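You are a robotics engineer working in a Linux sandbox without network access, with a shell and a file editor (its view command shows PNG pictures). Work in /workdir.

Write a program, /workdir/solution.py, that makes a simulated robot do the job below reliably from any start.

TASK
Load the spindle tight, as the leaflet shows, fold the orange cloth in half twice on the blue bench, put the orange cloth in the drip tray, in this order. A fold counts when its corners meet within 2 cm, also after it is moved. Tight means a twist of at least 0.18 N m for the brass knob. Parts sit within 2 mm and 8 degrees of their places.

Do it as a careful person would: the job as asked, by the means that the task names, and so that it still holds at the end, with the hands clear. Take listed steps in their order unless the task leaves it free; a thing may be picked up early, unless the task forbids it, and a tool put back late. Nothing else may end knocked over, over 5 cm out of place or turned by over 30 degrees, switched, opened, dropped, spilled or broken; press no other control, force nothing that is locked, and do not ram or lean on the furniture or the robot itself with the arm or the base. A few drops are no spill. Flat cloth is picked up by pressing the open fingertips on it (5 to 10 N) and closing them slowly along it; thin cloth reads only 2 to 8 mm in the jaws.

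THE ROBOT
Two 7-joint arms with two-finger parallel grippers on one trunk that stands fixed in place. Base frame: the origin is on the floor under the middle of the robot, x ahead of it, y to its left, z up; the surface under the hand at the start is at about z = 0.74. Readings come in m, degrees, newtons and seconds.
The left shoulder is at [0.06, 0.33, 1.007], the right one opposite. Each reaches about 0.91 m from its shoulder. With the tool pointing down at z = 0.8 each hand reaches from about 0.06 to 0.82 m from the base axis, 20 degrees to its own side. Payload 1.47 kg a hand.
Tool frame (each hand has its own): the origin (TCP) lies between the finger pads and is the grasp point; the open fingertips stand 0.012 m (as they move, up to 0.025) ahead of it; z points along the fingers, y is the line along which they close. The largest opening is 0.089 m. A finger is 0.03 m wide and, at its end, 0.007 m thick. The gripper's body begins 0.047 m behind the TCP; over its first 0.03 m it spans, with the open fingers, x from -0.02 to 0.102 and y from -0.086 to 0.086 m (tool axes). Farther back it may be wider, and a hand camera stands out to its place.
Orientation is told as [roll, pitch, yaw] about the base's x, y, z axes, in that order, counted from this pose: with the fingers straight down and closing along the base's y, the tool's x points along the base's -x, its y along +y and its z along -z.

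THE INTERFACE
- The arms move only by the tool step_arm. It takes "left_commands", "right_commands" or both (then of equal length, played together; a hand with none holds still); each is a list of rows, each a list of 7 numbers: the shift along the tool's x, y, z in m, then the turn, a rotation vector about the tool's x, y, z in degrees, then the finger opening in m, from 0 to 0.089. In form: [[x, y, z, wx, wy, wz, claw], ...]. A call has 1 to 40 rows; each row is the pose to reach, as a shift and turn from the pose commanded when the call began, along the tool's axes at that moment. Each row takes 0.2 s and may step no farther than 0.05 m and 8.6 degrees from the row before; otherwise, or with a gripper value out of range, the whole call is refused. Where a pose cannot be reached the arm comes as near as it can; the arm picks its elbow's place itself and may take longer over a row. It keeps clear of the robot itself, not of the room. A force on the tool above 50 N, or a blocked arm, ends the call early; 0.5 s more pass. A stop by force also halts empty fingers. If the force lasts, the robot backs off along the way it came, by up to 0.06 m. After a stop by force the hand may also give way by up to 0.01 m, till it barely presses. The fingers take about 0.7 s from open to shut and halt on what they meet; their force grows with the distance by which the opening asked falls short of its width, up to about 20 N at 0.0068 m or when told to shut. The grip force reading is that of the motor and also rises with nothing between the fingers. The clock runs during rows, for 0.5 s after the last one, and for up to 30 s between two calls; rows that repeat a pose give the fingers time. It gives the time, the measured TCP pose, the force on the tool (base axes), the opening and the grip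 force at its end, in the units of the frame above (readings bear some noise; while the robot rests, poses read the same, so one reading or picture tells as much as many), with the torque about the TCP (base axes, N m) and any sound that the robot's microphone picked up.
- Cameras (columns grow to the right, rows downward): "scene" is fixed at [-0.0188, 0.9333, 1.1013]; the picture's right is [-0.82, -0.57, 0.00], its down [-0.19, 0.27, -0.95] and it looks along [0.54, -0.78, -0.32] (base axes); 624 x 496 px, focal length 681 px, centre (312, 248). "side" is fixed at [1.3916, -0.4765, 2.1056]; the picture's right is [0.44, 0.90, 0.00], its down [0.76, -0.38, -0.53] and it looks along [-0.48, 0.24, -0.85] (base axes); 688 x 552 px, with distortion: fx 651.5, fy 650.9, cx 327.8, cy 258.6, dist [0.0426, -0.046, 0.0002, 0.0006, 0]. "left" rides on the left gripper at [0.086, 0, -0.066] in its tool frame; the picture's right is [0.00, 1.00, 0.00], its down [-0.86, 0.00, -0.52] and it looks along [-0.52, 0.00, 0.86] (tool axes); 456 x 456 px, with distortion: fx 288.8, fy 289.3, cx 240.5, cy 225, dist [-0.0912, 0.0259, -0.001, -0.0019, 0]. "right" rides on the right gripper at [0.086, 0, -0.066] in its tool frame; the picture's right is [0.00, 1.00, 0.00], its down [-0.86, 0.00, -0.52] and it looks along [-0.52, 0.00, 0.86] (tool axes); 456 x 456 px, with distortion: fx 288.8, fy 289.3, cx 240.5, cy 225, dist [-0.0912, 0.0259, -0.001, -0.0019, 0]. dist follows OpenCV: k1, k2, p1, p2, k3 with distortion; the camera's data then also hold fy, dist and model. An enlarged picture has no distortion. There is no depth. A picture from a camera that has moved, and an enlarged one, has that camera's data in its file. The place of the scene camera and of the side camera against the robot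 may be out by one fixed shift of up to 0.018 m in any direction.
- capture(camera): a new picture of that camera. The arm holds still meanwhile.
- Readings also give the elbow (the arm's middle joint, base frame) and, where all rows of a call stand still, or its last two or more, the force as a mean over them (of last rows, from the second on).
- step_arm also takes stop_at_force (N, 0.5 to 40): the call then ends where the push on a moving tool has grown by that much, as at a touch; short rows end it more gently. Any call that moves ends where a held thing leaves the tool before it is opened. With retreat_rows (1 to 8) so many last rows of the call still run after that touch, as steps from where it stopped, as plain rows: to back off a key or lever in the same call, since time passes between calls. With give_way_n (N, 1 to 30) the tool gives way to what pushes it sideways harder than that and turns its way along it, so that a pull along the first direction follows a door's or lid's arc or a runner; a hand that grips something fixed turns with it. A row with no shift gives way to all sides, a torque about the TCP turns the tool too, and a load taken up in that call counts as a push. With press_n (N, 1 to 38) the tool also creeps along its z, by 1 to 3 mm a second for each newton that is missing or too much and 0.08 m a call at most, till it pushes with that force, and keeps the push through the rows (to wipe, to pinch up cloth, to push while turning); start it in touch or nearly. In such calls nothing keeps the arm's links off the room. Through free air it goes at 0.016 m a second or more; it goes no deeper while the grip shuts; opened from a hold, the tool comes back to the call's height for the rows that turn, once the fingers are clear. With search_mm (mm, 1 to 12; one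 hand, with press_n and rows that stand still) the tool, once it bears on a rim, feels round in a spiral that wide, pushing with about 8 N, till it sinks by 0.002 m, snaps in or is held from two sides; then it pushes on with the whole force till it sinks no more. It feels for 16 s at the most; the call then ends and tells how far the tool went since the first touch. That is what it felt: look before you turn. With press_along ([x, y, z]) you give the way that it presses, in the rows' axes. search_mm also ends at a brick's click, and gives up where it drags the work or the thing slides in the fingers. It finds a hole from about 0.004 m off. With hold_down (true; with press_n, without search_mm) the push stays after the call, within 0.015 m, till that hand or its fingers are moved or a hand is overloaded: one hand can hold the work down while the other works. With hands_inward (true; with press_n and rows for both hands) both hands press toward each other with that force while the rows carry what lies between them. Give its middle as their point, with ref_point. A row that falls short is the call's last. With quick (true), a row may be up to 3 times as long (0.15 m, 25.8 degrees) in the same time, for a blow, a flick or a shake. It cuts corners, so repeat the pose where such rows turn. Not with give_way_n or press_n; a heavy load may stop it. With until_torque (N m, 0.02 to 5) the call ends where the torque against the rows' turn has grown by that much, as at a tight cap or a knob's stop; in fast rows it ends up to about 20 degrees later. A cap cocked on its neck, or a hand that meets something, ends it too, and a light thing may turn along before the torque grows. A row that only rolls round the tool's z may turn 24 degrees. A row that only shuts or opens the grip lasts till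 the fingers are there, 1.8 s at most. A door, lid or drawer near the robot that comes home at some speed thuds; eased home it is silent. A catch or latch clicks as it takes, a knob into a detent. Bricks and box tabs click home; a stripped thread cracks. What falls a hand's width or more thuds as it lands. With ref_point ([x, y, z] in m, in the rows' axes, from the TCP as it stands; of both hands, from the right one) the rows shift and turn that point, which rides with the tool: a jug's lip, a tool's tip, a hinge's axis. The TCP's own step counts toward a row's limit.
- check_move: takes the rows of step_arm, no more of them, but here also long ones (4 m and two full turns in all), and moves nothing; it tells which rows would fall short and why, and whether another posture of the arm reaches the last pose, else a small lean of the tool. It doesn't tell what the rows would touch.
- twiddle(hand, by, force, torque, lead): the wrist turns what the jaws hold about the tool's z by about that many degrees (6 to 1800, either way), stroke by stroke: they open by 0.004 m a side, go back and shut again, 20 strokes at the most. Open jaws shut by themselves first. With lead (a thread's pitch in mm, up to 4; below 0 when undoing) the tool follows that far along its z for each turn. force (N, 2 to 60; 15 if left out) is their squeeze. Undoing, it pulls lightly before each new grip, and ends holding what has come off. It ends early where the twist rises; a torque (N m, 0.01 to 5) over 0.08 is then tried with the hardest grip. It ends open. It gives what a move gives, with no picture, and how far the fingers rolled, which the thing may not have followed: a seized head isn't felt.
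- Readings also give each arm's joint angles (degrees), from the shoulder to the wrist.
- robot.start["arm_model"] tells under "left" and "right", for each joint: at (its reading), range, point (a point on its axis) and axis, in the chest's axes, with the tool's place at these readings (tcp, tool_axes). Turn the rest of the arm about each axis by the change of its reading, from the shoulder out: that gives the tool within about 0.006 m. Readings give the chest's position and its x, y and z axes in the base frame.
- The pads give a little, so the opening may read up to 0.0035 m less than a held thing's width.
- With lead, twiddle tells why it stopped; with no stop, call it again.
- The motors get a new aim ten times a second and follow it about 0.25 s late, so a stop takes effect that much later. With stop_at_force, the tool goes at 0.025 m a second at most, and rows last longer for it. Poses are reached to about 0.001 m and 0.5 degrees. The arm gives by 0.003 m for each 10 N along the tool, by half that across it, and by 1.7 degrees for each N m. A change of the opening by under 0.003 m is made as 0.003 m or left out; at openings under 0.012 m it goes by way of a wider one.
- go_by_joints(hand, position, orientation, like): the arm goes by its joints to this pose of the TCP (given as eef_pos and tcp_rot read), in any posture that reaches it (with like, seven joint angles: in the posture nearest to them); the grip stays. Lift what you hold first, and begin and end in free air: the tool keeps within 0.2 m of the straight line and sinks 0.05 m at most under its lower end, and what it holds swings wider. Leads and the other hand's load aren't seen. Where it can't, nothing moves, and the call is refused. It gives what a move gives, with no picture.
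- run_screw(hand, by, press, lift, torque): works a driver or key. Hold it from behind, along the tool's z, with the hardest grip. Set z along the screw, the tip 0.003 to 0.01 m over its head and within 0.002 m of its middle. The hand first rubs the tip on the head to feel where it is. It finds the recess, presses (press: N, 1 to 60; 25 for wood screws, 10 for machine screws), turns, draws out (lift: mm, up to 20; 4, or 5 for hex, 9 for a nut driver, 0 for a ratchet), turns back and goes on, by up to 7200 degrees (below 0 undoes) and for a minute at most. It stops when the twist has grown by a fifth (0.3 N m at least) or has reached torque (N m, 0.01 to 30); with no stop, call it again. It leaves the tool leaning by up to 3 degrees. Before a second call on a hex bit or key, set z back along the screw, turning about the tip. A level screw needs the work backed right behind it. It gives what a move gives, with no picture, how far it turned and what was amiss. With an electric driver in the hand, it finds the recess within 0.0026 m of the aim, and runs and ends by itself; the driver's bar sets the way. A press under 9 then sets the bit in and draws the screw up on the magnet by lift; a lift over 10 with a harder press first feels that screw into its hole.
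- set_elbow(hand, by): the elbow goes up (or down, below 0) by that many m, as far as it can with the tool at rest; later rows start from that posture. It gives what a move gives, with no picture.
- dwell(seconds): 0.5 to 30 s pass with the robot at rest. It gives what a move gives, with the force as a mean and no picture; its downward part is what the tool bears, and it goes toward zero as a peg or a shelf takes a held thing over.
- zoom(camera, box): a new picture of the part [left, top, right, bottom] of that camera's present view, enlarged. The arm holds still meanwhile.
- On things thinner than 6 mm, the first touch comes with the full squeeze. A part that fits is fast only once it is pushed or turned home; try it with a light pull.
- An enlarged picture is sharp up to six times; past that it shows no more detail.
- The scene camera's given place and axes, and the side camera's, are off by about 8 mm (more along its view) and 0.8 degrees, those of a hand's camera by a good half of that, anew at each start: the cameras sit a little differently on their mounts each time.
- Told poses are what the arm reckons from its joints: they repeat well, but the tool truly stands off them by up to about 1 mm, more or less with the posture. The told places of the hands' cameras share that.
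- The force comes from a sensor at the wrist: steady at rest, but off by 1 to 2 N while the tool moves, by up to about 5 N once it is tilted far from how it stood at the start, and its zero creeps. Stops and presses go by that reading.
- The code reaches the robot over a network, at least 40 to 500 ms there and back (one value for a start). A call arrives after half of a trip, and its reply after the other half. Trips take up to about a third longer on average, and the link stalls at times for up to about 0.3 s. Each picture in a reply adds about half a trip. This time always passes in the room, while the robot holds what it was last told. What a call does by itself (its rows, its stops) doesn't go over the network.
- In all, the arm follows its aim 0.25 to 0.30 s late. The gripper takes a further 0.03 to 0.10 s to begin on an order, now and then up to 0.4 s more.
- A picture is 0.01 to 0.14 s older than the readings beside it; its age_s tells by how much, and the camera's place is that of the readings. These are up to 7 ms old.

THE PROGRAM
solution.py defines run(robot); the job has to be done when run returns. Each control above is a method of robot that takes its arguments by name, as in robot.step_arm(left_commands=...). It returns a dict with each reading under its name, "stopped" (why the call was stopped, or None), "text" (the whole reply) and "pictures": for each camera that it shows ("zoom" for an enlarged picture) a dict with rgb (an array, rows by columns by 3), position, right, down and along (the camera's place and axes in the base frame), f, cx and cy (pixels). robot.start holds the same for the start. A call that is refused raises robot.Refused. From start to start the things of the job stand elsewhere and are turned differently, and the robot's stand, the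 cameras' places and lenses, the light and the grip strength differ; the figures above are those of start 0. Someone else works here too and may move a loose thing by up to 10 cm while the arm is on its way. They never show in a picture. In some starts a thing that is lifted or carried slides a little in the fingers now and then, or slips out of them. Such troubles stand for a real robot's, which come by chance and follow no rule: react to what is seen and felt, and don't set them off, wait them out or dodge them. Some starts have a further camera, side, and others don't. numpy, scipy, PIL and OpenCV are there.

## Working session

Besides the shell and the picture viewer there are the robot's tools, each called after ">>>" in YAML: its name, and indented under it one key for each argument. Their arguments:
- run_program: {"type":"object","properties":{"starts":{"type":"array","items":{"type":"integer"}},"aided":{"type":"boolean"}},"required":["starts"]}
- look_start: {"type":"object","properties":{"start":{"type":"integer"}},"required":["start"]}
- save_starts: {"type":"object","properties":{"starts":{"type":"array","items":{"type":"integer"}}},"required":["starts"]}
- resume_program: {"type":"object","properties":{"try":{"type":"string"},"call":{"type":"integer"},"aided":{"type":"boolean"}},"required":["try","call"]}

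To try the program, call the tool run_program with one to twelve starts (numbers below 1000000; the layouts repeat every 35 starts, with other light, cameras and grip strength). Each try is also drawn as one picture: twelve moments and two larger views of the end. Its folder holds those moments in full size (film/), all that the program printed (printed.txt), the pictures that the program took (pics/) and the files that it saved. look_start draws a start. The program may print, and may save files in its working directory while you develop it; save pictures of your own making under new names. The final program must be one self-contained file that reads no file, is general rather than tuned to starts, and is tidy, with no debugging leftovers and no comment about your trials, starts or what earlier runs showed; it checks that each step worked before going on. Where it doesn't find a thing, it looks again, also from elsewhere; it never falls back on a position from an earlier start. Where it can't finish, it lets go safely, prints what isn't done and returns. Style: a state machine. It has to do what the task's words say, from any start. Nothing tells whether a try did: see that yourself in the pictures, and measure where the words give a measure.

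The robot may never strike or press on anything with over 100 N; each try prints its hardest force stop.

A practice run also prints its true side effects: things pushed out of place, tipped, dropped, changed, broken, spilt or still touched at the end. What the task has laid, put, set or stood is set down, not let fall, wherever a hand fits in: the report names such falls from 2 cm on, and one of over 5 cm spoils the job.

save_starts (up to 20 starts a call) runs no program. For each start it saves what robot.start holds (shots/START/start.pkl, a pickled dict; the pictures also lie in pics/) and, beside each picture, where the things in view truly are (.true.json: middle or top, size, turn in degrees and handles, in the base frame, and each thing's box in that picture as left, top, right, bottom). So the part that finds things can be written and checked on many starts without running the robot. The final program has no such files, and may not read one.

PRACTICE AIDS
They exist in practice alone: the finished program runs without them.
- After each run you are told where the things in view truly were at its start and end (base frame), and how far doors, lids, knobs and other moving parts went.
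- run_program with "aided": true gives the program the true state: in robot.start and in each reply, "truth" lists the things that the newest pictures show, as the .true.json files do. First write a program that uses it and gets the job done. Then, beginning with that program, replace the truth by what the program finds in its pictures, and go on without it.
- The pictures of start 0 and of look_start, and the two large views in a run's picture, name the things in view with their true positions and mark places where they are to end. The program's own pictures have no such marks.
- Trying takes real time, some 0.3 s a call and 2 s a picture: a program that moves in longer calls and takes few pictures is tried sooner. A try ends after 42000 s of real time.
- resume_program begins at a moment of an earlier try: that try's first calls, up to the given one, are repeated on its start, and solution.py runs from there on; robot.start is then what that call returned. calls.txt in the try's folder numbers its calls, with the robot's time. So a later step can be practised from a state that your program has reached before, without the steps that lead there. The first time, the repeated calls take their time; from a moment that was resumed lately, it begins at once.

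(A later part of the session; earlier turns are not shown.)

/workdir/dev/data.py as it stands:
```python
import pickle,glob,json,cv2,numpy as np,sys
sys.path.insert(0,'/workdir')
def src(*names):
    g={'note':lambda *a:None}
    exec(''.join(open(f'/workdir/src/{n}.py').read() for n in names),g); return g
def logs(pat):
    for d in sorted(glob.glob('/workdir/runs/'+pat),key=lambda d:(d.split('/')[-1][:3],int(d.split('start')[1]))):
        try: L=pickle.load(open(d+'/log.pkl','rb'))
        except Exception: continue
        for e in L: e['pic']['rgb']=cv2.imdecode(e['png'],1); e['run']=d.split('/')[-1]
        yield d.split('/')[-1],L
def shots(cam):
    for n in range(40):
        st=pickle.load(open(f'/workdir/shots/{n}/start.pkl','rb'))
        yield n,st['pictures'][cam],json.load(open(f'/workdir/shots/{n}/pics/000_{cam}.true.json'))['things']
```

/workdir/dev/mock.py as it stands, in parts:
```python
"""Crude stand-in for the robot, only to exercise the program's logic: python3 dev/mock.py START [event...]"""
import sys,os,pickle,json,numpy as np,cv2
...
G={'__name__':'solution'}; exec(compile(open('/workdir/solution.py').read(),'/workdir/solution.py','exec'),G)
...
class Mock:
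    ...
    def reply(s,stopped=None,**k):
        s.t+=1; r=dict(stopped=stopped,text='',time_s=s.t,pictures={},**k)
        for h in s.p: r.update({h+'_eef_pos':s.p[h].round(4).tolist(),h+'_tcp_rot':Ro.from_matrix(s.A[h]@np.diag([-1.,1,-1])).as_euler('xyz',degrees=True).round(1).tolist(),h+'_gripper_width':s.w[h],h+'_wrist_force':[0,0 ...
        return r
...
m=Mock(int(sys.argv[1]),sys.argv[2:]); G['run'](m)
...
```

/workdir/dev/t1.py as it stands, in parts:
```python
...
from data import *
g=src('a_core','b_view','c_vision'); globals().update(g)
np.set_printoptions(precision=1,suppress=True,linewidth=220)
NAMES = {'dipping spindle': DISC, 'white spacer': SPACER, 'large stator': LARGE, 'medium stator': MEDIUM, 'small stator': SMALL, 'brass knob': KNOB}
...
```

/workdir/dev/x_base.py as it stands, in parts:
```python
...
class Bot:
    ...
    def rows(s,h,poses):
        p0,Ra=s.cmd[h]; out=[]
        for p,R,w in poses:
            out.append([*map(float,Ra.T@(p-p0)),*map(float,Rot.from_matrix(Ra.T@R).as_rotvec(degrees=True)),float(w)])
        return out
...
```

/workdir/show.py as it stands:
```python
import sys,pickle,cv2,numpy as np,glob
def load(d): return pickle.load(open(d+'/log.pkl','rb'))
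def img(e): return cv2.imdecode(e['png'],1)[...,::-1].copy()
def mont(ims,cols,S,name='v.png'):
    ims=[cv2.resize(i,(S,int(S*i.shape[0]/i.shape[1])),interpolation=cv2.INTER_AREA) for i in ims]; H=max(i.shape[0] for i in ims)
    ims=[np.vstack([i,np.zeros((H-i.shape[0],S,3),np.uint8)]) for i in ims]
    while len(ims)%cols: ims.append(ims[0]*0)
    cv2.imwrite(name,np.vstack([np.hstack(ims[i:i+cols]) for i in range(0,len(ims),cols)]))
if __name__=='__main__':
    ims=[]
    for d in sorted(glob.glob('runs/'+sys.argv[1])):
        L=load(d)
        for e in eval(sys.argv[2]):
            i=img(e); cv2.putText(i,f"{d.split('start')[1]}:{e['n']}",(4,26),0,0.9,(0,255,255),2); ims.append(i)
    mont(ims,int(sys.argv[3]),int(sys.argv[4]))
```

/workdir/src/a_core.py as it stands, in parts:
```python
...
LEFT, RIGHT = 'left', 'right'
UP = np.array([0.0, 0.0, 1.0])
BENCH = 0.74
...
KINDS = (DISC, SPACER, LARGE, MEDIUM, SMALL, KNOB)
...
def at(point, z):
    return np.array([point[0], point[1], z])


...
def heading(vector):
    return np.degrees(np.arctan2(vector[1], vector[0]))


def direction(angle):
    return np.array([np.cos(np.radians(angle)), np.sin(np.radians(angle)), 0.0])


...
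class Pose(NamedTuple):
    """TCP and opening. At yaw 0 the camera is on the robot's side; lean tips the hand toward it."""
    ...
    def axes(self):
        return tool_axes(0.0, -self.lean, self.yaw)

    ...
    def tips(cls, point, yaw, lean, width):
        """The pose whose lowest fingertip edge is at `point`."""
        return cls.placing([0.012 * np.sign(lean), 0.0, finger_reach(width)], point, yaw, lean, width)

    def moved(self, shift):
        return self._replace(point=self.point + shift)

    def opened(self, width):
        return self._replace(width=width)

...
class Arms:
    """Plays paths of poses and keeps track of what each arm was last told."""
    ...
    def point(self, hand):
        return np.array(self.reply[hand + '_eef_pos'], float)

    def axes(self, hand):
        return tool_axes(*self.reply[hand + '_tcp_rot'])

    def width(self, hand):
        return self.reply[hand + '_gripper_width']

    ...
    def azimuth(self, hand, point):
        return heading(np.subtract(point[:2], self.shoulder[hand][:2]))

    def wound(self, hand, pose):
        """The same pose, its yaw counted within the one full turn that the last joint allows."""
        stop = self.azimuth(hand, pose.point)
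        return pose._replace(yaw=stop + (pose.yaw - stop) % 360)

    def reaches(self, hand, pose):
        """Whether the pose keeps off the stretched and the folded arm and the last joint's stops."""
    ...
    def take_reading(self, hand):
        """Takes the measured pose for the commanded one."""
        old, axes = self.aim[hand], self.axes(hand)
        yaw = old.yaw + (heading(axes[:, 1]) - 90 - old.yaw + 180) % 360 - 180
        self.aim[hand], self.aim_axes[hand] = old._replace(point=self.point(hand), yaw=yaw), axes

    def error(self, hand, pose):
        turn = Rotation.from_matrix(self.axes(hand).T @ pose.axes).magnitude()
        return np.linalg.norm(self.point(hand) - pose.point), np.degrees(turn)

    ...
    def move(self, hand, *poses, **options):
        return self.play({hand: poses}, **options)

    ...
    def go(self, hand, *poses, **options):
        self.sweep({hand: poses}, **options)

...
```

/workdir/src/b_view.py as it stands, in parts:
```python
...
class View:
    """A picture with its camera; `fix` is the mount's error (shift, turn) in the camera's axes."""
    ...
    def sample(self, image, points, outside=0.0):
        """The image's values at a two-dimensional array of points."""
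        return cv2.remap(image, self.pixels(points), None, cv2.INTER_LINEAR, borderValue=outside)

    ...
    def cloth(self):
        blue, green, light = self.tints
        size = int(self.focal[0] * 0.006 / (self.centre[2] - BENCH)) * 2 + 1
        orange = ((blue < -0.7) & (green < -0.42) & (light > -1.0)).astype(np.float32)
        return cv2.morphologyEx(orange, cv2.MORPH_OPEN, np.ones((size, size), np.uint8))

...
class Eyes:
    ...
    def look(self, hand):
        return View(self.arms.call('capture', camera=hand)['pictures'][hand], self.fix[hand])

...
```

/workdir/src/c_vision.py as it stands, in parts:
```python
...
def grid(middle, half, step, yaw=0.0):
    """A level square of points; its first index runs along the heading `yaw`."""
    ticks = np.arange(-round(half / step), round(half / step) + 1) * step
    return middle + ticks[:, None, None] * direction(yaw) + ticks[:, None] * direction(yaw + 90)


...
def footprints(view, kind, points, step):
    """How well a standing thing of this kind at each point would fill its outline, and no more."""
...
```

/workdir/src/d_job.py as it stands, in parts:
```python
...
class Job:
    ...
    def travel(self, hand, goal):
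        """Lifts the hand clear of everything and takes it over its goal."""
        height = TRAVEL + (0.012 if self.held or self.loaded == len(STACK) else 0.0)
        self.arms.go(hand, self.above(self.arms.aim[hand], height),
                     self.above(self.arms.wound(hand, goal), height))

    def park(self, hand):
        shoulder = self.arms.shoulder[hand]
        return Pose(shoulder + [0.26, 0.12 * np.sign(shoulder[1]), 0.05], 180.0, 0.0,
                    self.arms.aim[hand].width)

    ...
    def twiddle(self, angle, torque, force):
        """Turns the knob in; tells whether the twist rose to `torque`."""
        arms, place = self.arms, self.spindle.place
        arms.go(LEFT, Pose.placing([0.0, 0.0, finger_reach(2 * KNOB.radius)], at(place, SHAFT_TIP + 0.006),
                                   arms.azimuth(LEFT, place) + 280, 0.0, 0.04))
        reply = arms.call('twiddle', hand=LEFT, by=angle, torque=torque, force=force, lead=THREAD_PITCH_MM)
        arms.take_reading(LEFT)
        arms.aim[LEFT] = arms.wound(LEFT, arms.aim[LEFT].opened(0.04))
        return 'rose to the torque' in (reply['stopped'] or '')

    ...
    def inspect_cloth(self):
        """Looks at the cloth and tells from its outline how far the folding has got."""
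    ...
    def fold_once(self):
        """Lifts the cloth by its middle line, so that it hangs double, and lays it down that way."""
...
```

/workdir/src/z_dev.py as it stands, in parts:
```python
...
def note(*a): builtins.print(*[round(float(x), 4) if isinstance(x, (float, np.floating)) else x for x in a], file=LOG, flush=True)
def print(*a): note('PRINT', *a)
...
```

View /workdir/v.png

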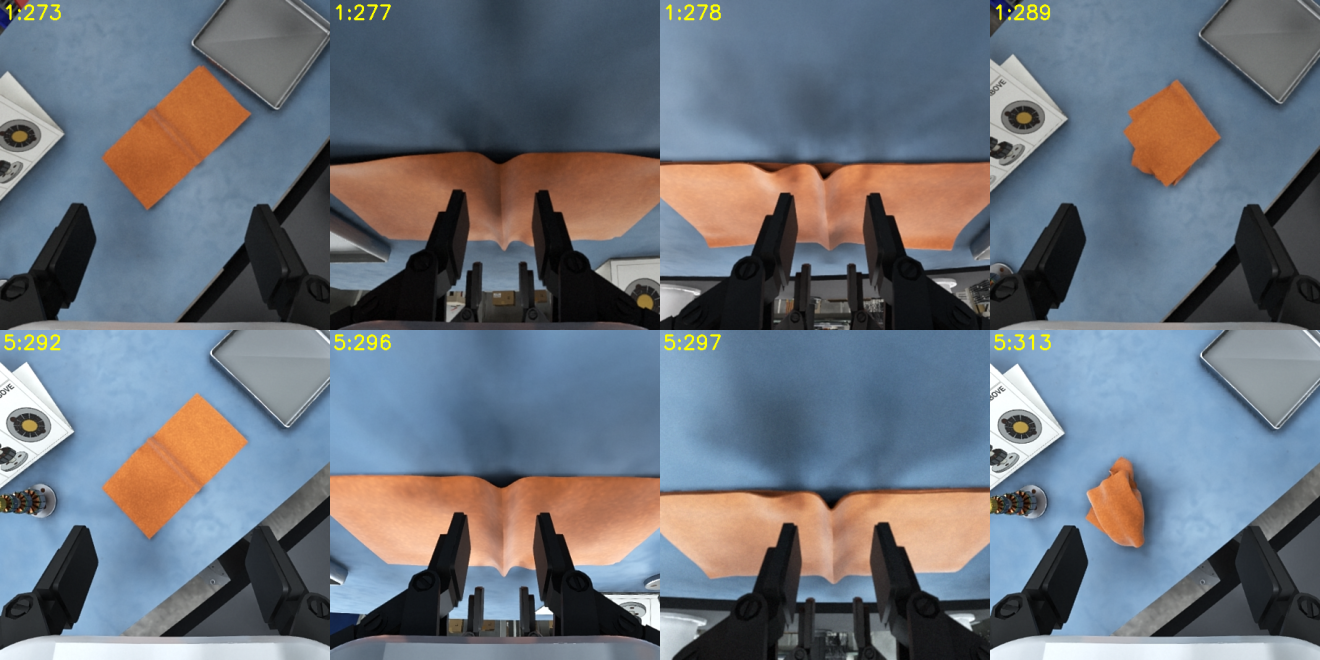

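```bash
cd /workdir && cat > ed.py <<'E'
A,B,C,D,Z=('/workdir/src/%s.py'%n for n in ('a_core','b_view','c_vision','d_job','z_dev'))
def sub(f,a,b):
    s=open(f).read(); assert s.count(a)==1,(f,s.count(a),a); open(f,'w').write(s.replace(a,b))
def between(f,a,b,new):
    s=open(f).read(); i=s.index(a); j=s.index(b,i) if b else len(s); open(f,'w').write(s[:i]+new+s[j:])
E
python3 - <<'E'
from ed import *
between(A,'        old, axes = self.aim[hand], self.axes(hand)','    def error(','''        point, axes = self.point(hand), self.axes(hand)
        near = self.azimuth(hand, point) + 180 + self.reply[hand + '_joint angles'][6]
        yaw = near + (heading(axes[:, 1]) - 90 - near + 180) % 360 - 180
        lean = heading([-axes[2, 2], axes[:, 2] @ direction(yaw)])
        self.aim[hand], self.aim_axes[hand] = Pose(point, yaw, lean, self.aim[hand].width), axes

''')
sub(D,"arms.aim[LEFT] = arms.wound(LEFT, arms.aim[LEFT].opened(0.04))\n        ","")
sub('dev/mock.py',"h+'_joint angles':[0]*7","h+'_joint angles':[0]*6+[(G['heading'](s.A[h][:,1])-90-G['heading'](s.p[h]-[.06,.33 if h=='left' else -.33,0]))%360-180]")
E
cat > dev/t6.py <<'E'
from t1 import *
class R: start=pickle.load(open('/workdir/shots/0/start.pkl','rb'))
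arms=Arms(R); rows=[]
for n in range(35):
    T=[t for f in glob.glob(f'/workdir/shots/{n}/pics/000_*.true.json') for t in json.load(open(f))['things'] if t['name']=='orange cloth'][0]
    C=np.array(T['own_corners']); m=at(C.mean(0),BENCH); yaw=(heading(C[2]+C[3]-C[0]-C[1])+45)%90-45; a,l=direction(yaw),direction(yaw+90)
    crease=np.clip(0.41-m[0],-0.13,-0.03); s=m+a*(crease+0.05); out=''
    for near,far in ((LEFT,RIGHT),(RIGHT,LEFT)):
        for shift in (0.07,0.04,0.01,-0.02):
            ok=all(arms.reaches(h,Pose.tips(at(s+a*x+l*(shift-d),BENCH+z),yaw+t,18.,0.)) for h,x,t in ((near,-.073,0),(far,.07,180)) for d,z in ((shift,0),(shift,.16),(-.1,.16),(.075,.015),(.115,.15)))
            out+='x' if ok else '.'
        out+=' '
    rows.append((round(m[1],3),round(s[0],3),round(yaw),n,out))
for r in sorted(rows): print(*r,end=' | ')
E
cd dev; python3 t6.py
```

```text
-0.183 0.46 -3 21 xxxx ....  | -0.181 0.398 2 4 xxxx ....  | -0.147 0.447 -7 1 xxxx ....  | -0.146 0.46 2 26 xxxx ....  | -0.136 0.46 -5 24 xxxx ....  | -0.136 0.46 -3 0 xxxx ....  | -0.133 0.46 4 3 xxxx ....  | -0.128 0.46 -10 9 xxxx ....  | -0.128 0.46 6 8 xxxx ....  | -0.128 0.461 -14 18 xxxx ....  | -0.126 0.504 3 23 .xxx ....  | -0.12 0.46 -7 12 xxxx ....  | -0.116 0.434 -13 25 xxxx ....  | -0.114 0.52 7 10 ..xx ....  | -0.113 0.461 8 15 xxxx ....  | -0.102 0.471 3 17 xxxx ....  | -0.097 0.438 2 30 xxxx ....  | -0.095 0.445 5 28 xxxx ....  | -0.092 0.465 0 14 xxxx ....  | -0.089 0.481 10 31 xxxx ....  | -0.085 0.493 1 2 ..xx ....  | -0.079 0.46 5 34 xxxx ....  | -0.078 0.46 -1 33 .xxx ....  | -0.076 0.439 12 22 xxxx x...  | -0.074 0.476 -1 19 .xxx ....  | -0.071 0.439 -6 6 xxxx ....  | -0.067 0.461 4 7 .xxx ....  | -0.066 0.46 -6 32 .xxx ....  | -0.063 0.461 10 20 xxxx x...  | -0.034 0.46 -8 16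 ..xx x...  | -0.027 0.46 1 27 ..xx x...  | -0.025 0.46 -5 11 ..xx x...  | -0.011 0.461 11 29 ..xx xx..  | 0.007 0.46 8 5 ...x xx..  | 0.044 0.471 -14 13 .... xxxx  | 
```

```bash
cd /workdir && cat > src/s_pinch.py <<'E'
def START(job):
    state = job.wake; arms = job.arms
    while state.__name__ != 'fetch': state = state()
    job.tight = True; job.loaded = 7
    job.inspect_cloth(); y = job.cloth.middle[1]
    d = 0.0 if y < -0.14 else 0.003 if y < -0.11 else 0.0 if y < -0.09 else 0.005 if y < -0.075 else 0.003
    note('d', d); job.cloth = job.cloth._replace(middle=job.cloth.middle + job.cloth.ahead * d)
    job.fold_once(); job.inspect_cloth(); cloth = job.cloth; job.travel(LEFT, job.park(LEFT)); out = []
    for y, off in ((0, -4), (-0.05, -8), (0.05, 0), (-0.025, -2), (0.025, -6), (0.0, -12), (0.05, -4), (-0.05, 2), (0.0, -6), (0.025, -2)):
        pose = arms.wound(RIGHT, Pose.tips(cloth.middle + cloth.ahead * (cloth.length / 2 + off / 1000) + cloth.left * y, cloth.yaw + 180, 18.0, 0.04))
        if not out: job.travel(RIGHT, pose)
        arms.go(RIGHT, pose.moved(UP * 0.025), pose.moved(UP * 0.012))
        arms.move(RIGHT, arms.aim[RIGHT], hold=6, press_n=5)
        arms.move(RIGHT, arms.aim[RIGHT].opened(0.0), ramp=12, hold=2, press_n=5)
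        out.append((off, round(arms.width(RIGHT) * 1000, 1)))
        arms.move(RIGHT, arms.aim[RIGHT].opened(0.04), ramp=8, hold=2, press_n=5)
        arms.go(RIGHT, pose.moved(UP * 0.025))
        if len(out) in (1, 3, 10): job.eyes.look(RIGHT)
    note(out); job.travel(RIGHT, job.park(RIGHT)); job.inspect_cloth()
E
./bld a_core b_view c_vision d_job z_dev s_pinch; ./mk2 2 | tail -4
```

```text
fold_on inspect cloth [ 0.46  -0.084] yaw 4 size [151.2, 288.1]
4.5), inspect cloth [ 0.584 -0.309] yaw 44 size [126.9, 68.8]
cloth [ 0.621 -0.35 ] yaw 0 size [148.5, 154.5]
seats [] spot errs [0.0, 0.0] time 123 pics 35
```

>>> run_program:
  starts: [1,0,30,2,6,34]
  aided: true

```text
start 1: the program ran to its end; ended at 317 s after 137 calls; force stops 0; side effects: none; picture: runs/035_start1/film.png
truly, at the start (base frame, m): dipping spindle middle [0.522, 0.353, 0.795], turned 2.0 degrees; white spacer middle [0.336, 0.17, 0.747], turned -94.0 degrees; large stator middle [0.546, 0.117, 0.75], turned 91.0 degrees; white spacer middle [0.568, 0.232, 0.747], turned -135.0 degrees; medium stator middle [0.338, 0.302, 0.748], turned 107.0 degrees; white spacer middle [0.568, 0.186, 0.747], turned 140.0 degrees; small stator middle [0.482, 0.198, 0.747], turned -11.0 degrees; brass knob middle [0.38, 0.07, 0.751], turned -130.0 degrees; orange cloth middle [0.428, -0.146, 0.741], its own corners [[0.296, 0.014, 0.741], [0.265, -0.273, 0.741], [0.561, -0.305, 0.741], [0.588, -0.023, 0.741]], 100% lying open; blue bench top [0.55, -0.1, 0.74], turned -90.0 degrees; drip tray top [0.444, -0.431, 0.744], turned -88.0 degrees; drip tray middle [0.444, -0.431, 0.75], turned -88.0 degrees
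truly, at the end (base frame, m): dipping spindle middle [0.522, 0.353, 0.795], turned 2.0 degrees; white spacer middle [0.336, 0.17, 0.747], turned -94.0 degrees; large stator middle [0.546, 0.117, 0.75], turned 91.0 degrees; white spacer middle [0.568, 0.232, 0.747], turned -135.0 degrees; medium stator middle [0.338, 0.302, 0.748], turned 107.0 degrees; white spacer middle [0.568, 0.186, 0.747], turned 140.0 degrees; small stator middle [0.482, 0.198, 0.747], turned -11.0 degrees; brass knob middle [0.38, 0.07, 0.751], turned -130.0 degrees; orange cloth middle [0.491, -0.157, 0.743], its own corners [[0.576, -0.019, 0.741], [0.544, -0.301, 0.741], [0.546, -0.301, 0.743], [0.59, -0.051, 0.741]], 50% lying open; blue bench top [0.55, -0.1, 0.74], turned -90.0 degrees; drip tray top [0.444, -0.431, 0.744], turned -88.0 degrees; drip tray middle [0.444, -0.431, 0.75], turned -88.0 degrees

start 0: the program ran to its end; ended at 245 s after 119 calls; force stops 0; side effects: none; picture: runs/035_start0/film.png
truly, at the start (base frame, m): dipping spindle middle [0.558, 0.13, 0.795], turned -176.0 degrees; white spacer middle [0.641, 0.12, 0.747], turned -160.0 degrees; large stator middle [0.415, 0.253, 0.75], turned 59.0 degrees; white spacer middle [0.626, 0.206, 0.747], turned 55.0 degrees; medium stator middle [0.47, 0.134, 0.748], turned 82.0 degrees; white spacer middle [0.566, 0.404, 0.747], turned -103.0 degrees; small stator middle [0.426, 0.331, 0.747], turned -12.0 degrees; brass knob middle [0.355, 0.401, 0.751], turned -77.0 degrees; orange cloth middle [0.455, -0.135, 0.741], its own corners [[0.314, 0.017, 0.741], [0.299, -0.271, 0.741], [0.596, -0.287, 0.741], [0.608, -0.003, 0.741]], 100% lying open; blue bench top [0.6, -0.1, 0.74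], turned -90.0 degrees; drip tray top [0.495, -0.453, 0.744], turned -82.0 degrees; leaflet middle [0.816, 0.261, 0.873], turned -89.0 degrees; drip tray middle [0.495, -0.453, 0.75], turned -82.0 degrees
truly, at the end (base frame, m): dipping spindle middle [0.558, 0.13, 0.795], turned -176.0 degrees; white spacer middle [0.641, 0.12, 0.747], turned -160.0 degrees; large stator middle [0.415, 0.253, 0.75], turned 59.0 degrees; white spacer middle [0.626, 0.206, 0.747], turned 55.0 degrees; medium stator middle [0.47, 0.134, 0.748], turned 82.0 degrees; white spacer middle [0.566, 0.404, 0.747], turned -103.0 degrees; small stator middle [0.426, 0.331, 0.747], turned -12.0 degrees; brass knob middle [0.355, 0.401, 0.751], turned -77.0 degrees; orange cloth middle [0.498, -0.13, 0.743], its own corners [[0.555, 0.027, 0.741], [0.569, -0.263, 0.741], [0.577, -0.25, 0.742], [0.593, -0.052, 0.741]], 50% lying open; blue bench top [0.6, -0.1, 0.74], turned -90.0 degrees; drip tray top [0.495, -0.453, 0.744], turned -82.0 degrees; drip tray middle [0.495, -0.453, 0.75], turned -82.0 degrees

start 30: the program ran to its end; ended at 290 s after 125 calls; force stops 0; side effects: none; picture: runs/035_start30/film.png
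truly, at the start (base frame, m): dipping spindle middle [0.314, 0.337, 0.795], turned 168.0 degrees; white spacer middle [0.383, 0.067, 0.747], turned -154.0 degrees; large stator middle [0.59, 0.311, 0.75], turned -145.0 degrees; white spacer middle [0.381, 0.149, 0.747], turned 8.0 degrees; medium stator middle [0.499, 0.256, 0.748], turned -129.0 degrees; white spacer middle [0.483, 0.133, 0.747], turned 180.0 degrees; small stator middle [0.432, 0.197, 0.747], turned -20.0 degrees; brass knob middle [0.559, 0.132, 0.751], turned 100.0 degrees; orange cloth middle [0.419, -0.096, 0.741], its own corners [[0.265, 0.043, 0.741], [0.276, -0.246, 0.741], [0.573, -0.235, 0.741], [0.56, 0.049, 0.741]], 100% lying open; blue bench top [0.6, -0.1, 0.74], turned -90.0 degrees; drip tray top [0.495, -0.416, 0.744], turned -62.0 degrees; drip tray middle [0.495, -0.416, 0.75], turned -62.0 degrees; leaflet middle [0.767, 0.119, 0.873], turned -92.0 degrees
truly, at the end (base frame, m): dipping spindle middle [0.314, 0.337, 0.795], turned 168.0 degrees; white spacer middle [0.383, 0.067, 0.747], turned -154.0 degrees; large stator middle [0.59, 0.311, 0.75], turned -145.0 degrees; white spacer middle [0.381, 0.149, 0.747], turned 8.0 degrees; medium stator middle [0.499, 0.256, 0.748], turned -129.0 degrees; white spacer middle [0.483, 0.133, 0.747], turned 180.0 degrees; small stator middle [0.432, 0.197, 0.747], turned -20.0 degrees; brass knob middle [0.559, 0.132, 0.751], turned 100.0 degrees; orange cloth middle [0.474, -0.084, 0.743], its own corners [[0.548, 0.06, 0.741], [0.543, -0.219, 0.741], [0.543, -0.222, 0.743], [0.559, 0.029, 0.743]], 49% lying open; blue bench top [0.6, -0.1, 0.74], turned -90.0 degrees; drip tray top [0.495, -0.416, 0.744], turned -62.0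 degrees; drip tray middle [0.495, -0.416, 0.75], turned -62.0 degrees

start 2: the program ran to its end; ended at 271 s after 121 calls; force stops 0; side effects: none; picture: runs/035_start2/film.png
truly, at the start (base frame, m): dipping spindle middle [0.548, 0.15, 0.795], turned 102.0 degrees; white spacer middle [0.549, 0.277, 0.747], turned -178.0 degrees; large stator middle [0.662, 0.201, 0.75], turned -27.0 degrees; white spacer middle [0.702, 0.383, 0.747], turned 164.0 degrees; medium stator middle [0.458, 0.221, 0.748], turned -178.0 degrees; white spacer middle [0.545, 0.374, 0.747], turned 70.0 degrees; small stator middle [0.347, 0.154, 0.747], turned 149.0 degrees; brass knob middle [0.451, 0.156, 0.751], turned 81.0 degrees; orange cloth middle [0.573, -0.084, 0.741], its own corners [[0.421, 0.057, 0.741], [0.428, -0.232, 0.741], [0.725, -0.225, 0.741], [0.716, 0.059, 0.741]], 100% lying open; blue bench top [0.65, -0.05, 0.74], turned -90.0 degrees; drip tray top [0.621, -0.349, 0.744], turned -91.0 degrees; leaflet middle [0.862, 0.226, 0.873], turned -92.0 degrees; drip tray middle [0.621, -0.349, 0.75], turned -91.0 degrees
truly, at the end (base frame, m): dipping spindle middle [0.548, 0.15, 0.795], turned 102.0 degrees; white spacer middle [0.549, 0.277, 0.747], turned -178.0 degrees; large stator middle [0.662, 0.201, 0.75], turned -27.0 degrees; white spacer middle [0.702, 0.383, 0.747], turned 164.0 degrees; medium stator middle [0.458, 0.221, 0.748], turned -178.0 degrees; white spacer middle [0.545, 0.374, 0.747], turned 70.0 degrees; small stator middle [0.347, 0.154, 0.747], turned 149.0 degrees; brass knob middle [0.451, 0.156, 0.751], turned 81.0 degrees; orange cloth middle [0.529, -0.084, 0.743], its own corners [[0.586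, 0.055, 0.741], [0.611, -0.217, 0.741], [0.635, -0.19, 0.741], [0.582, 0.055, 0.743]], 50% lying open; blue bench top [0.65, -0.05, 0.74], turned -90.0 degrees; drip tray top [0.621, -0.349, 0.744], turned -91.0 degrees; drip tray middle [0.621, -0.349, 0.75], turned -91.0 degrees

start 6: the program ran to its end; ended at 309 s after 176 calls; force stops 0; side effects: none; picture: runs/035_start6/film.png
truly, at the start (base frame, m): dipping spindle middle [0.567, 0.241, 0.795], turned -108.0 degrees; white spacer middle [0.503, 0.314, 0.747], turned -100.0 degrees; large stator middle [0.381, 0.223, 0.75], turned 113.0 degrees; white spacer middle [0.552, 0.124, 0.747], turned 135.0 degrees; medium stator middle [0.253, 0.236, 0.748], turned 24.0 degrees; white spacer middle [0.386, 0.381, 0.747], turned 119.0 degrees; small stator middle [0.315, 0.12, 0.747], turned -103.0 degrees; brass knob middle [0.239, 0.103, 0.751], turned -131.0 degrees; orange cloth middle [0.42, -0.07, 0.741], its own corners [[0.285, 0.087, 0.741], [0.259, -0.2, 0.741], [0.555, -0.228, 0.741], [0.578, 0.056, 0.741]], 100% lying open; blue bench top [0.55, -0.05, 0.74], turned -90.0 degrees; drip tray top [0.507, -0.365, 0.744], turned -86.0 degrees; drip tray middle [0.507, -0.365, 0.75], turned -86.0 degrees; leaflet middle [0.754, 0.255, 0.873], turned -97.0 degrees
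truly, at the end (base frame, m): dipping spindle middle [0.567, 0.241, 0.795], turned -108.0 degrees; white spacer middle [0.503, 0.314, 0.747], turned -100.0 degrees; large stator middle [0.381, 0.223, 0.75], turned 113.0 degrees; white spacer middle [0.552, 0.124, 0.747], turned 135.0 degrees; medium stator middle [0.253, 0.236, 0.748], turned 24.0 degrees; white spacer middle [0.386, 0.381, 0.747], turned 119.0 degrees; small stator middle [0.315, 0.12, 0.747], turned -103.0 degrees; brass knob middle [0.239, 0.103, 0.751], turned -131.0 degrees; orange cloth middle [0.473, -0.095, 0.742], its own corners [[0.564, 0.038, 0.741], [0.522, -0.246, 0.741], [0.524, -0.243, 0.742], [0.564, 0.026, 0.742]], 50% lying open; blue bench top [0.55, -0.05, 0.74], turned -90.0 degrees; drip tray top [0.507, -0.365, 0.744], turned -86.0 degrees; drip tray middle [0.507, -0.365, 0.75], turned -86.0 degrees

start 34: the program ran to its end; ended at 258 s after 119 calls; force stops 0; side effects: none; picture: runs/035_start34/film.png
truly, at the start (base frame, m): dipping spindle middle [0.431, 0.261, 0.795], turned -48.0 degrees; white spacer middle [0.605, 0.191, 0.747], turned -63.0 degrees; large stator middle [0.618, 0.25, 0.75], turned 170.0 degrees; white spacer middle [0.348, 0.228, 0.747], turned 137.0 degrees; medium stator middle [0.495, 0.386, 0.748], turned -151.0 degrees; white spacer middle [0.471, 0.136, 0.747], turned -30.0 degrees; small stator middle [0.398, 0.147, 0.747], turned 155.0 degrees; brass knob middle [0.608, 0.146, 0.751], turned -106.0 degrees; orange cloth middle [0.49, -0.078, 0.741], its own corners [[0.329, 0.052, 0.741], [0.355, -0.235, 0.741], [0.652, -0.208, 0.741], [0.623, 0.075, 0.741]], 100% lying open; blue bench top [0.65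, -0.05, 0.74], turned -90.0 degrees; drip tray top [0.59, -0.376, 0.744], turned -72.0 degrees; drip tray middle [0.59, -0.376, 0.75], turned -72.0 degrees
truly, at the end (base frame, m): dipping spindle middle [0.431, 0.261, 0.795], turned -48.0 degrees; white spacer middle [0.605, 0.191, 0.747], turned -63.0 degrees; large stator middle [0.618, 0.25, 0.75], turned 170.0 degrees; white spacer middle [0.348, 0.228, 0.747], turned 137.0 degrees; medium stator middle [0.495, 0.386, 0.748], turned -151.0 degrees; white spacer middle [0.471, 0.136, 0.747], turned -30.0 degrees; small stator middle [0.398, 0.147, 0.747], turned 155.0 degrees; brass knob middle [0.608, 0.146, 0.751], turned -106.0 degrees; orange cloth middle [0.487, -0.07, 0.743], its own corners [[0.542, 0.077, 0.741], [0.585, -0.203, 0.741], [0.593, -0.172, 0.741], [0.509, 0.084, 0.742]], 51% lying open; blue bench top [0.65, -0.05, 0.74], turned -90.0 degrees; drip tray top [0.59, -0.376, 0.744], turned -72.0 degrees; drip tray middle [0.59, -0.376, 0.75], turned -72.0 degrees
```

```bash
cd /workdir && ./lg 035 'twiddle|search|seen|misfit|seats|fix|far 41' | cut -c1-170; python3 show.py '035_start*' '[e for e in L if e["cam"]=="right"][-3:]+L[-1:]' 8 190
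```

```text
## 0
[43]inspec d 0.003
[45]fold_o pinch [0.0024, 0.0024]
[59]inspec cloth [ 0.465 -0.134] yaw -4 size [148.6, 296.7] own [[70, 150], [70, -149], [71, -146], [69, 145]] near 5 far 299
   ! 66 stopped in row 11 (right hand): the held thing left the tool; the commanded pose is now the measured one
[117]inspec cloth [ 0.5   -0.124] yaw -4 size [158.8, 291.3] own [[44, 155], [79, -133], [86, -120], [88, 79]] near 88 far 290
## 1
[58]inspec d 0.0
[62]fold_o   ! 70 stopped in row 11 (left hand): the held thing left the tool; the commanded pose is now the measured one
 pinch [0.0023, 0.0023]
[77]inspec cloth [ 0.462 -0.151] yaw -7 size [151.0, 299.4] own [[65, 152], [69, -146], [72, -146], [69, 145]] near 9 far 299
[135]inspec cloth [ 0.492 -0.155] yaw -10 size [154.6, 291.5] own [[59, 149], [77, -134], [79, -134], [79, 120]] near 35 far 284
## 2
[43]inspec d 0.005
[47]fold_o pinch [0.0026, 0.0026]
[61]inspec cloth [ 0.499 -0.086] yaw 2 size [150.1, 299.2] own [[70, 152], [69, -147], [70, -146], [71, 145]] near 7 far 299
[119]inspec cloth [ 0.53  -0.086] yaw 12 size [155.4, 284.2] own [[84, 126], [52, -145], [81, -124], [80, 127]] near 36 far 274
## 6
[100]inspec d 0.003
[102]fold_o pinch [0.0032, 0.0027]
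[116]inspec cloth [ 0.453 -0.074] yaw -7 size [150.5, 298.7] own [[68, 151], [70, -147], [71, -146], [68, 146]] near 5 far 298
[174]inspec cloth [ 0.471 -0.096] yaw -9 size [149.3, 289.6] own [[72, 146], [73, -141], [75, -138], [74, 134]] near 12 far 287
## 30
[49]inspec d 0.0
[51]fold_o pinch [0.0024, 0.0024]
[65]inspec cloth [ 0.447 -0.095] yaw 2 size [151.1, 299.7] own [[68, 151], [69, -147], [71, -148], [69, 145]] near 6 far 298
[123]inspec cloth [ 0.474 -0.081] yaw -4 size [152.8, 291.0] own [[64, 146], [78, -132], [79, -135], [77, 116]] near 33 far 282
## 34
[43]inspec d 0.005
[45]fold_o pinch [0.0036, 0.0023]
[59]inspec cloth [ 0.468 -0.077] yaw 6 size [157.8, 302.0] own [[79, 141], [63, -155], [68, -141], [49, 153]] near 32 far 309
[117]inspec cloth [ 0.49 -0.07] yaw 12 size [153.7, 296.8] own [[82, 132], [64, -150], [78, -122], [51, 146]] near 34 far 297
```

View /workdir/v.png

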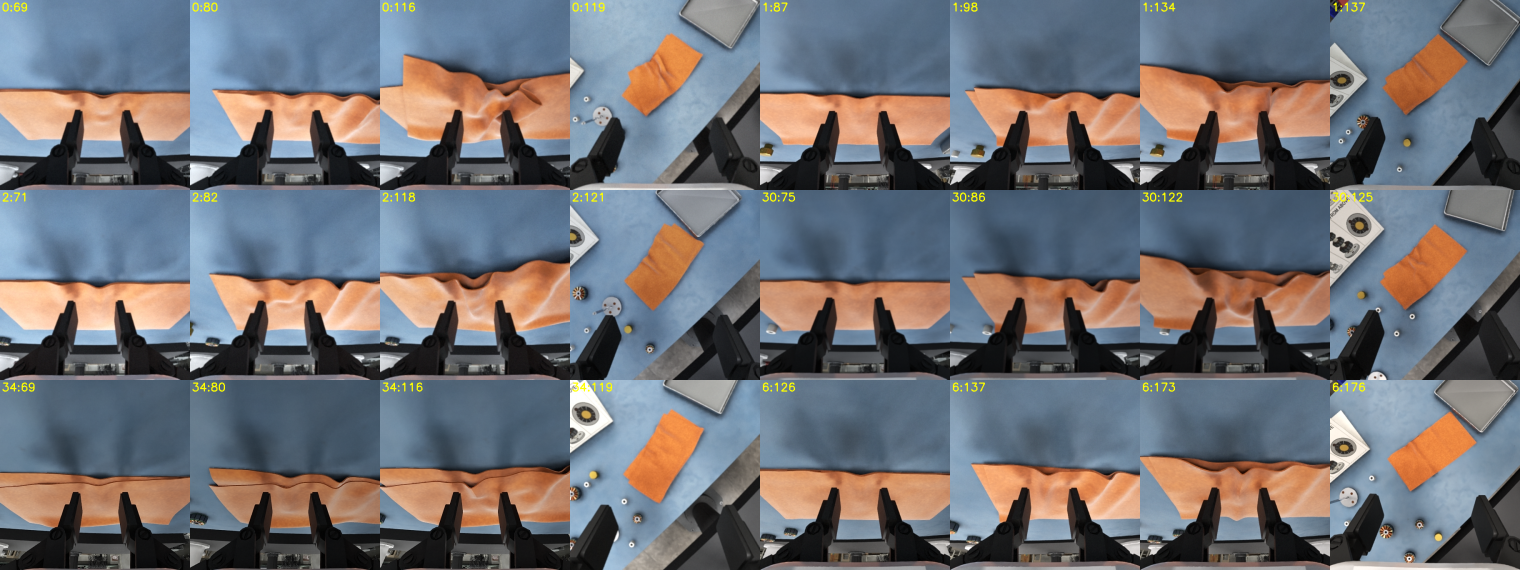

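```bash
cd /workdir; grep '^\[(' runs/035_*/dbg.txt | sed 's/runs.035_//; s/.dbg.txt//; s/, /:/g; s/):(/ /g'; for s in 1 6 30; do echo "## $s"; grep -v '^ *cloth' runs/035_start$s/dbg.txt | head -12 | cut -c1-140; done; grep -h 'far 41' runs/035_*/dbg.txt | cut -c1-150; sed -n 1,60p dev/e24.py | cut -c1-200 | head -40
```

```text
start0:[(-4:4.1 -8:4.3 0:7.2 -2:4.3 -6:2.4 -12:4.8 -4:5.3 2:0.0 -6:2.9 -2:4.3)]
start1:[(-4:4.8 -8:5.6 0:4.4 -2:4.4 -6:4.4 -12:4.0 -4:2.9 2:2.3 -6:8.1 -2:2.9)]
start2:[(-4:4.8 -8:6.7 0:4.8 -2:4.8 -6:5.8 -12:3.5 -4:2.6 2:7.0 -6:11.2 -2:10.9)]
start30:[(-4:4.8 -8:2.4 0:3.3 -2:10.3 -6:5.3 -12:4.4 -4:3.5 2:5.3 -6:3.3 -2:7.7)]
start34:[(-4:4.0 -8:4.3 0:4.0 -2:4.3 -6:3.6 -12:5.6 -4:4.3 2:7.9 -6:7.6 -2:7.6)]
start6:[(-4:5.3 -8:2.3 0:2.3 -2:6.1 -6:3.6 -12:11.1 -4:4.0 2:4.4 -6:4.8 -2:4.4)]
## 1
[0] wake 0.0
[2] survey 6.8
seen 2 views 7 missing [] maxerr 5 
[15] calibrate 18.1
calibration misfit 0.4474
calibration misfit 0.4812
fix [2.1, -0.7, -3.6] [-0.08 -0.12 -0.14]
[36] survey 57.2
seen 2 views 7 missing [] maxerr 2 
[58] inspect_cloth 76.8
d 0.0
[62] fold_once 82.5
## 6
[0] wake 0.0
[2] survey 7.1
seen 6 views 6 missing ['small stator'] maxerr 87 [('knob', array([0.323, 0.127]), array([-0., -0., -1.]), 0)]
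[37] calibrate 37.9
calibration misfit 1.1201
calibration misfit 1.3054
fix [2.9, 1.9, -2.4] [-0.03 -0.25 -0.6 ]
[58] survey 76.5
seen 6 views 6 missing ['small stator'] maxerr 84 [('knob', array([0.32 , 0.122]), array([-0., -0., -1.]), 0)]
[100] inspect_cloth 113.0
d 0.003
[102] fold_once 121.5
## 30
[0] wake 0.0
[2] survey 6.8
seen 2 views 7 missing [] maxerr 6 
[15] calibrate 15.0
calibration misfit 0.9149
calibration misfit 0.9137
fix [-1.4, -1.2, 7.3] [-0.07 -0.17 -0.32]
[36] survey 49.6
seen 2 views 7 missing [] maxerr 2 
[49] inspect_cloth 59.7
d 0.0
[51] fold_once 63.5
cloth [ 0.456 -0.135] yaw -4 size [298.8, 292.9] own [[-152, 142], [-147, -147], [150, -142], [143, 142]] near 288 far 415
cloth [ 0.429 -0.146] yaw -7 size [299.9, 294.3] own [[-152, 143], [-148, -145], [150, -142], [143, 142]] near 289 far 415
cloth [ 0.429 -0.147] yaw -7 size [299.2, 293.7] own [[-152, 144], [-148, -145], [150, -141], [143, 142]] near 289 far 415
cloth [ 0.573 -0.086] yaw 0 size [301.5, 294.0] own [[-152, 143], [-145, -146], [152, -139], [143, 145]] near 289 far 415
cloth [ 0.574 -0.086] yaw 1 size [297.7, 293.9] own [[-149, 146], [-149, -143], [148, -143], [146, 141]] near 289 far 415
cloth [ 0.42  -0.096] yaw 1 size [300.4, 294.7] own [[-152, 142], [-147, -147], [150, -142], [143, 142]] near 289 far 415
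cloth [ 0.491 -0.078] yaw 5 size [299.9, 293.9] own [[-152, 142], [-148, -146], [150, -142], [143, 142]] near 288 far 415
cloth [ 0.421 -0.07 ] yaw -6 size [300.5, 294.7] own [[-152, 142], [-147, -146], [150, -142], [142, 143]] near 288 far 415
Z=np.array([0,0,1.]); at=lambda p,z:np.array([p[0],p[1],z])
def run(robot):
    H='left'; G='right'; robot.start=robot.dwell(seconds=0.5)
    b=Bot(robot); b.w[H]=0.036; b.fixed=SCENE0; sp=np.array([0.5615,0.131,0.865]); b.show(H)
    def tr():
        b.zoom_at('scene',[sp[0],sp[1],0.85],0.07)
        dbg('    ',[(t['name'][:5],t['centre'],t['yaw'],t['tilt']) for t in b.truth if t['name'] in('dipping spindle','brass knob','small stator','medium stator')])
    b.move(H,[*sp[:2],0.876],None,0.036)
    for tq in (0.12,0.2,0.25,0.3,0.4):
        r=b.call('twiddle',hand=H,by=120,force=60,torque=tq,lead=1.25); b.show(H,f'tw {tq}'); dbg([x for x in r['text'].split('\n') if not x.startswith(('left_','right_','time_s','chest'))]); tr()
```

```bash
cd /workdir && python3 show.py '035_start6' '[e for e in L if e["n"]<38 and (e["kind_of"]=="capture" and e["n"]<20 or np.linalg.norm(e.get("guess",np.zeros(3))[:2]-[0.28,0.11])<0.06)][:8]' 4 330; cat > dev/t7.py <<'E'
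from t1 import *
for name,L in logs('035_start6'):
    for e in L:
        if e.get('tag')=='identify' and e['n']<70 and np.linalg.norm(e['guess'][:2]-[0.28,0.11])<0.06:
            v=View(e['pic'],e['fix']); g=e['guess']; P=grid(g,0.055,0.0006); out=[]
            for k in KINDS:
                s=footprints(v,k,P,0.0006); s[np.linalg.norm(P-g,axis=2)>0.012]=0; out.append(round(float(s.max()),2))
            print(e['n'],g[:2].round(3).tolist(),e['kind'],out)
E
cd dev; python3 t7.py
```

```text
12 [0.32, 0.126] knob [0.03, 0.42, 0.26, 0.39, 0.54, 0.54]
13 [0.24, 0.11] None [0.1, 0.45, 0.31, 0.5, 0.48, 0.48]
17 [0.236, 0.104] None [0.02, 0.48, 0.3, 0.4, 0.6, 0.68]
21 [0.26, 0.072] None [0.05, 0.28, 0.1, 0.2, 0.25, 0.29]
29 [0.24, 0.106] knob [0.04, 0.48, 0.29, 0.45, 0.74, 0.82]
```

View /workdir/v.png

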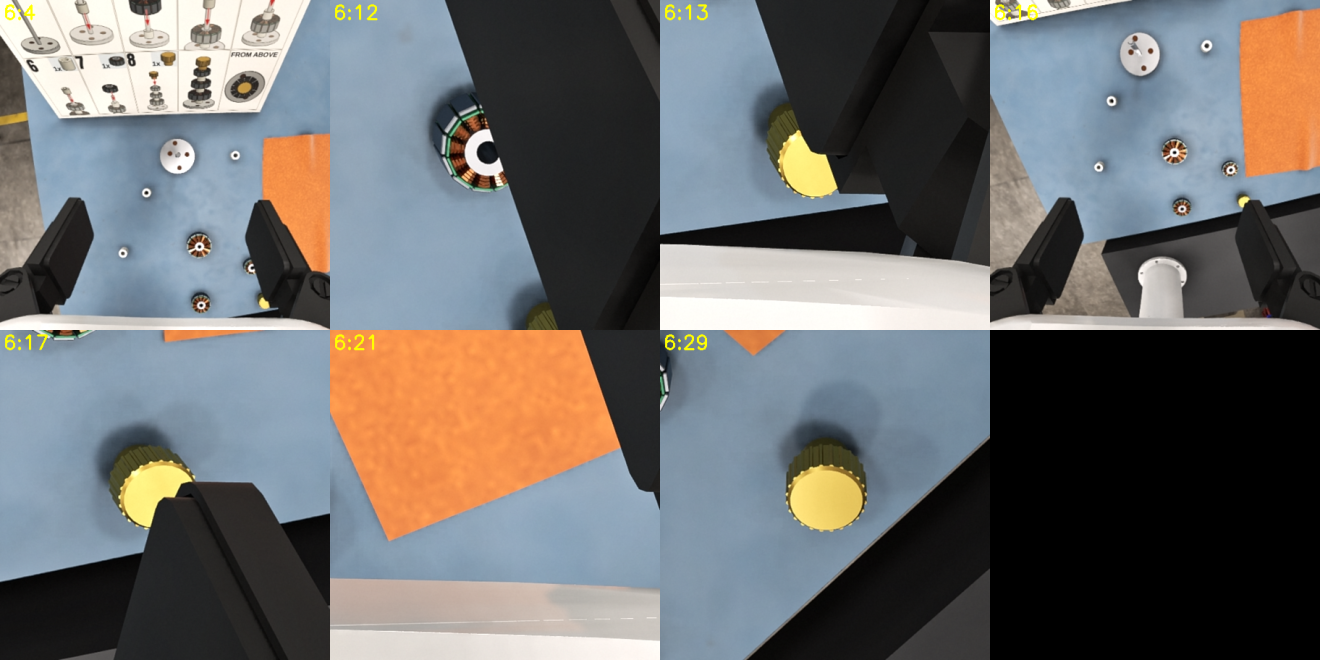

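```bash
cd /workdir && cat > dev/t8.py <<'E'
from t1 import *
import collections
S=collections.defaultdict(list)
for pat in ('033_start*','034_start*','035_start*'):
  for name,L in logs(pat):
    for e in L:
        if e.get('tag')!='identify' or not e['truth']: continue
        T=[t for t in e['truth'] if t['name'] in NAMES and t['centre'][2]<0.80 and (t['name']=='dipping spindle' or t['centre'][2]<0.77)]
        t=min(T,key=lambda t:np.linalg.norm((t['centre']-e['guess'])[:2])-0.003*(t['name']=='dipping spindle'),default=None)
        if t is None or np.linalg.norm((t['centre']-e['guess'])[:2])>0.02: S['none',e['kind']].append(0); continue
        v=View(e['pic'],e['fix']); b,g,l=v.tints
        for th in (-0.42,):
            S[(t['name'],int(round(t['tilt']/90)),e['kind'])].append(v.sample(((b<-0.55)&(g>th+0.0*b)).astype(np.float32),grid(at(e['guess'],BENCH+0.015),0.008,0.0005)).mean())
for k in sorted(S,key=str): print(k,len(S[k]),np.round(np.percentile(S[k],[0,10,50,90,100]).astype(float),2).tolist())
E
cd dev; python3 t8.py
```

```text
('brass knob', 0, 'knob') 44 [0.0, 0.0, 1.0, 1.0, 1.0]
('brass knob', 0, None) 4 [0.78, 0.79, 0.85, 0.87, 0.87]
('brass knob', 1, 'knob') 4 [0.83, 0.84, 0.88, 0.88, 0.89]
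('brass knob', 2, 'knob') 2 [0.49, 0.49, 0.52, 0.56, 0.56]
('dipping spindle', 0, 'spindle') 69 [0.0, 0.0, 0.02, 0.06, 0.95]
('large stator', 0, 'large stator') 32 [0.01, 0.01, 0.02, 0.04, 0.05]
('large stator', 0, None) 1 [0.01, 0.01, 0.01, 0.01, 0.01]
('medium stator', 0, 'medium stator') 36 [0.01, 0.02, 0.02, 0.04, 0.05]
('medium stator', 1, 'medium stator') 1 [0.07, 0.07, 0.07, 0.07, 0.07]
('none', None) 70 [0.0, 0.0, 0.0, 0.0, 0.0]
('small stator', 0, 'knob') 2 [0.01, 0.01, 0.01, 0.01, 0.01]
('small stator', 0, 'small stator') 42 [0.01, 0.01, 0.02, 0.03, 0.04]
('white spacer', 0, 'spacer') 101 [0.0, 0.0, 0.0, 0.0, 0.0]
('white spacer', 0, None) 1 [0.0, 0.0, 0.0, 0.0, 0.0]
```

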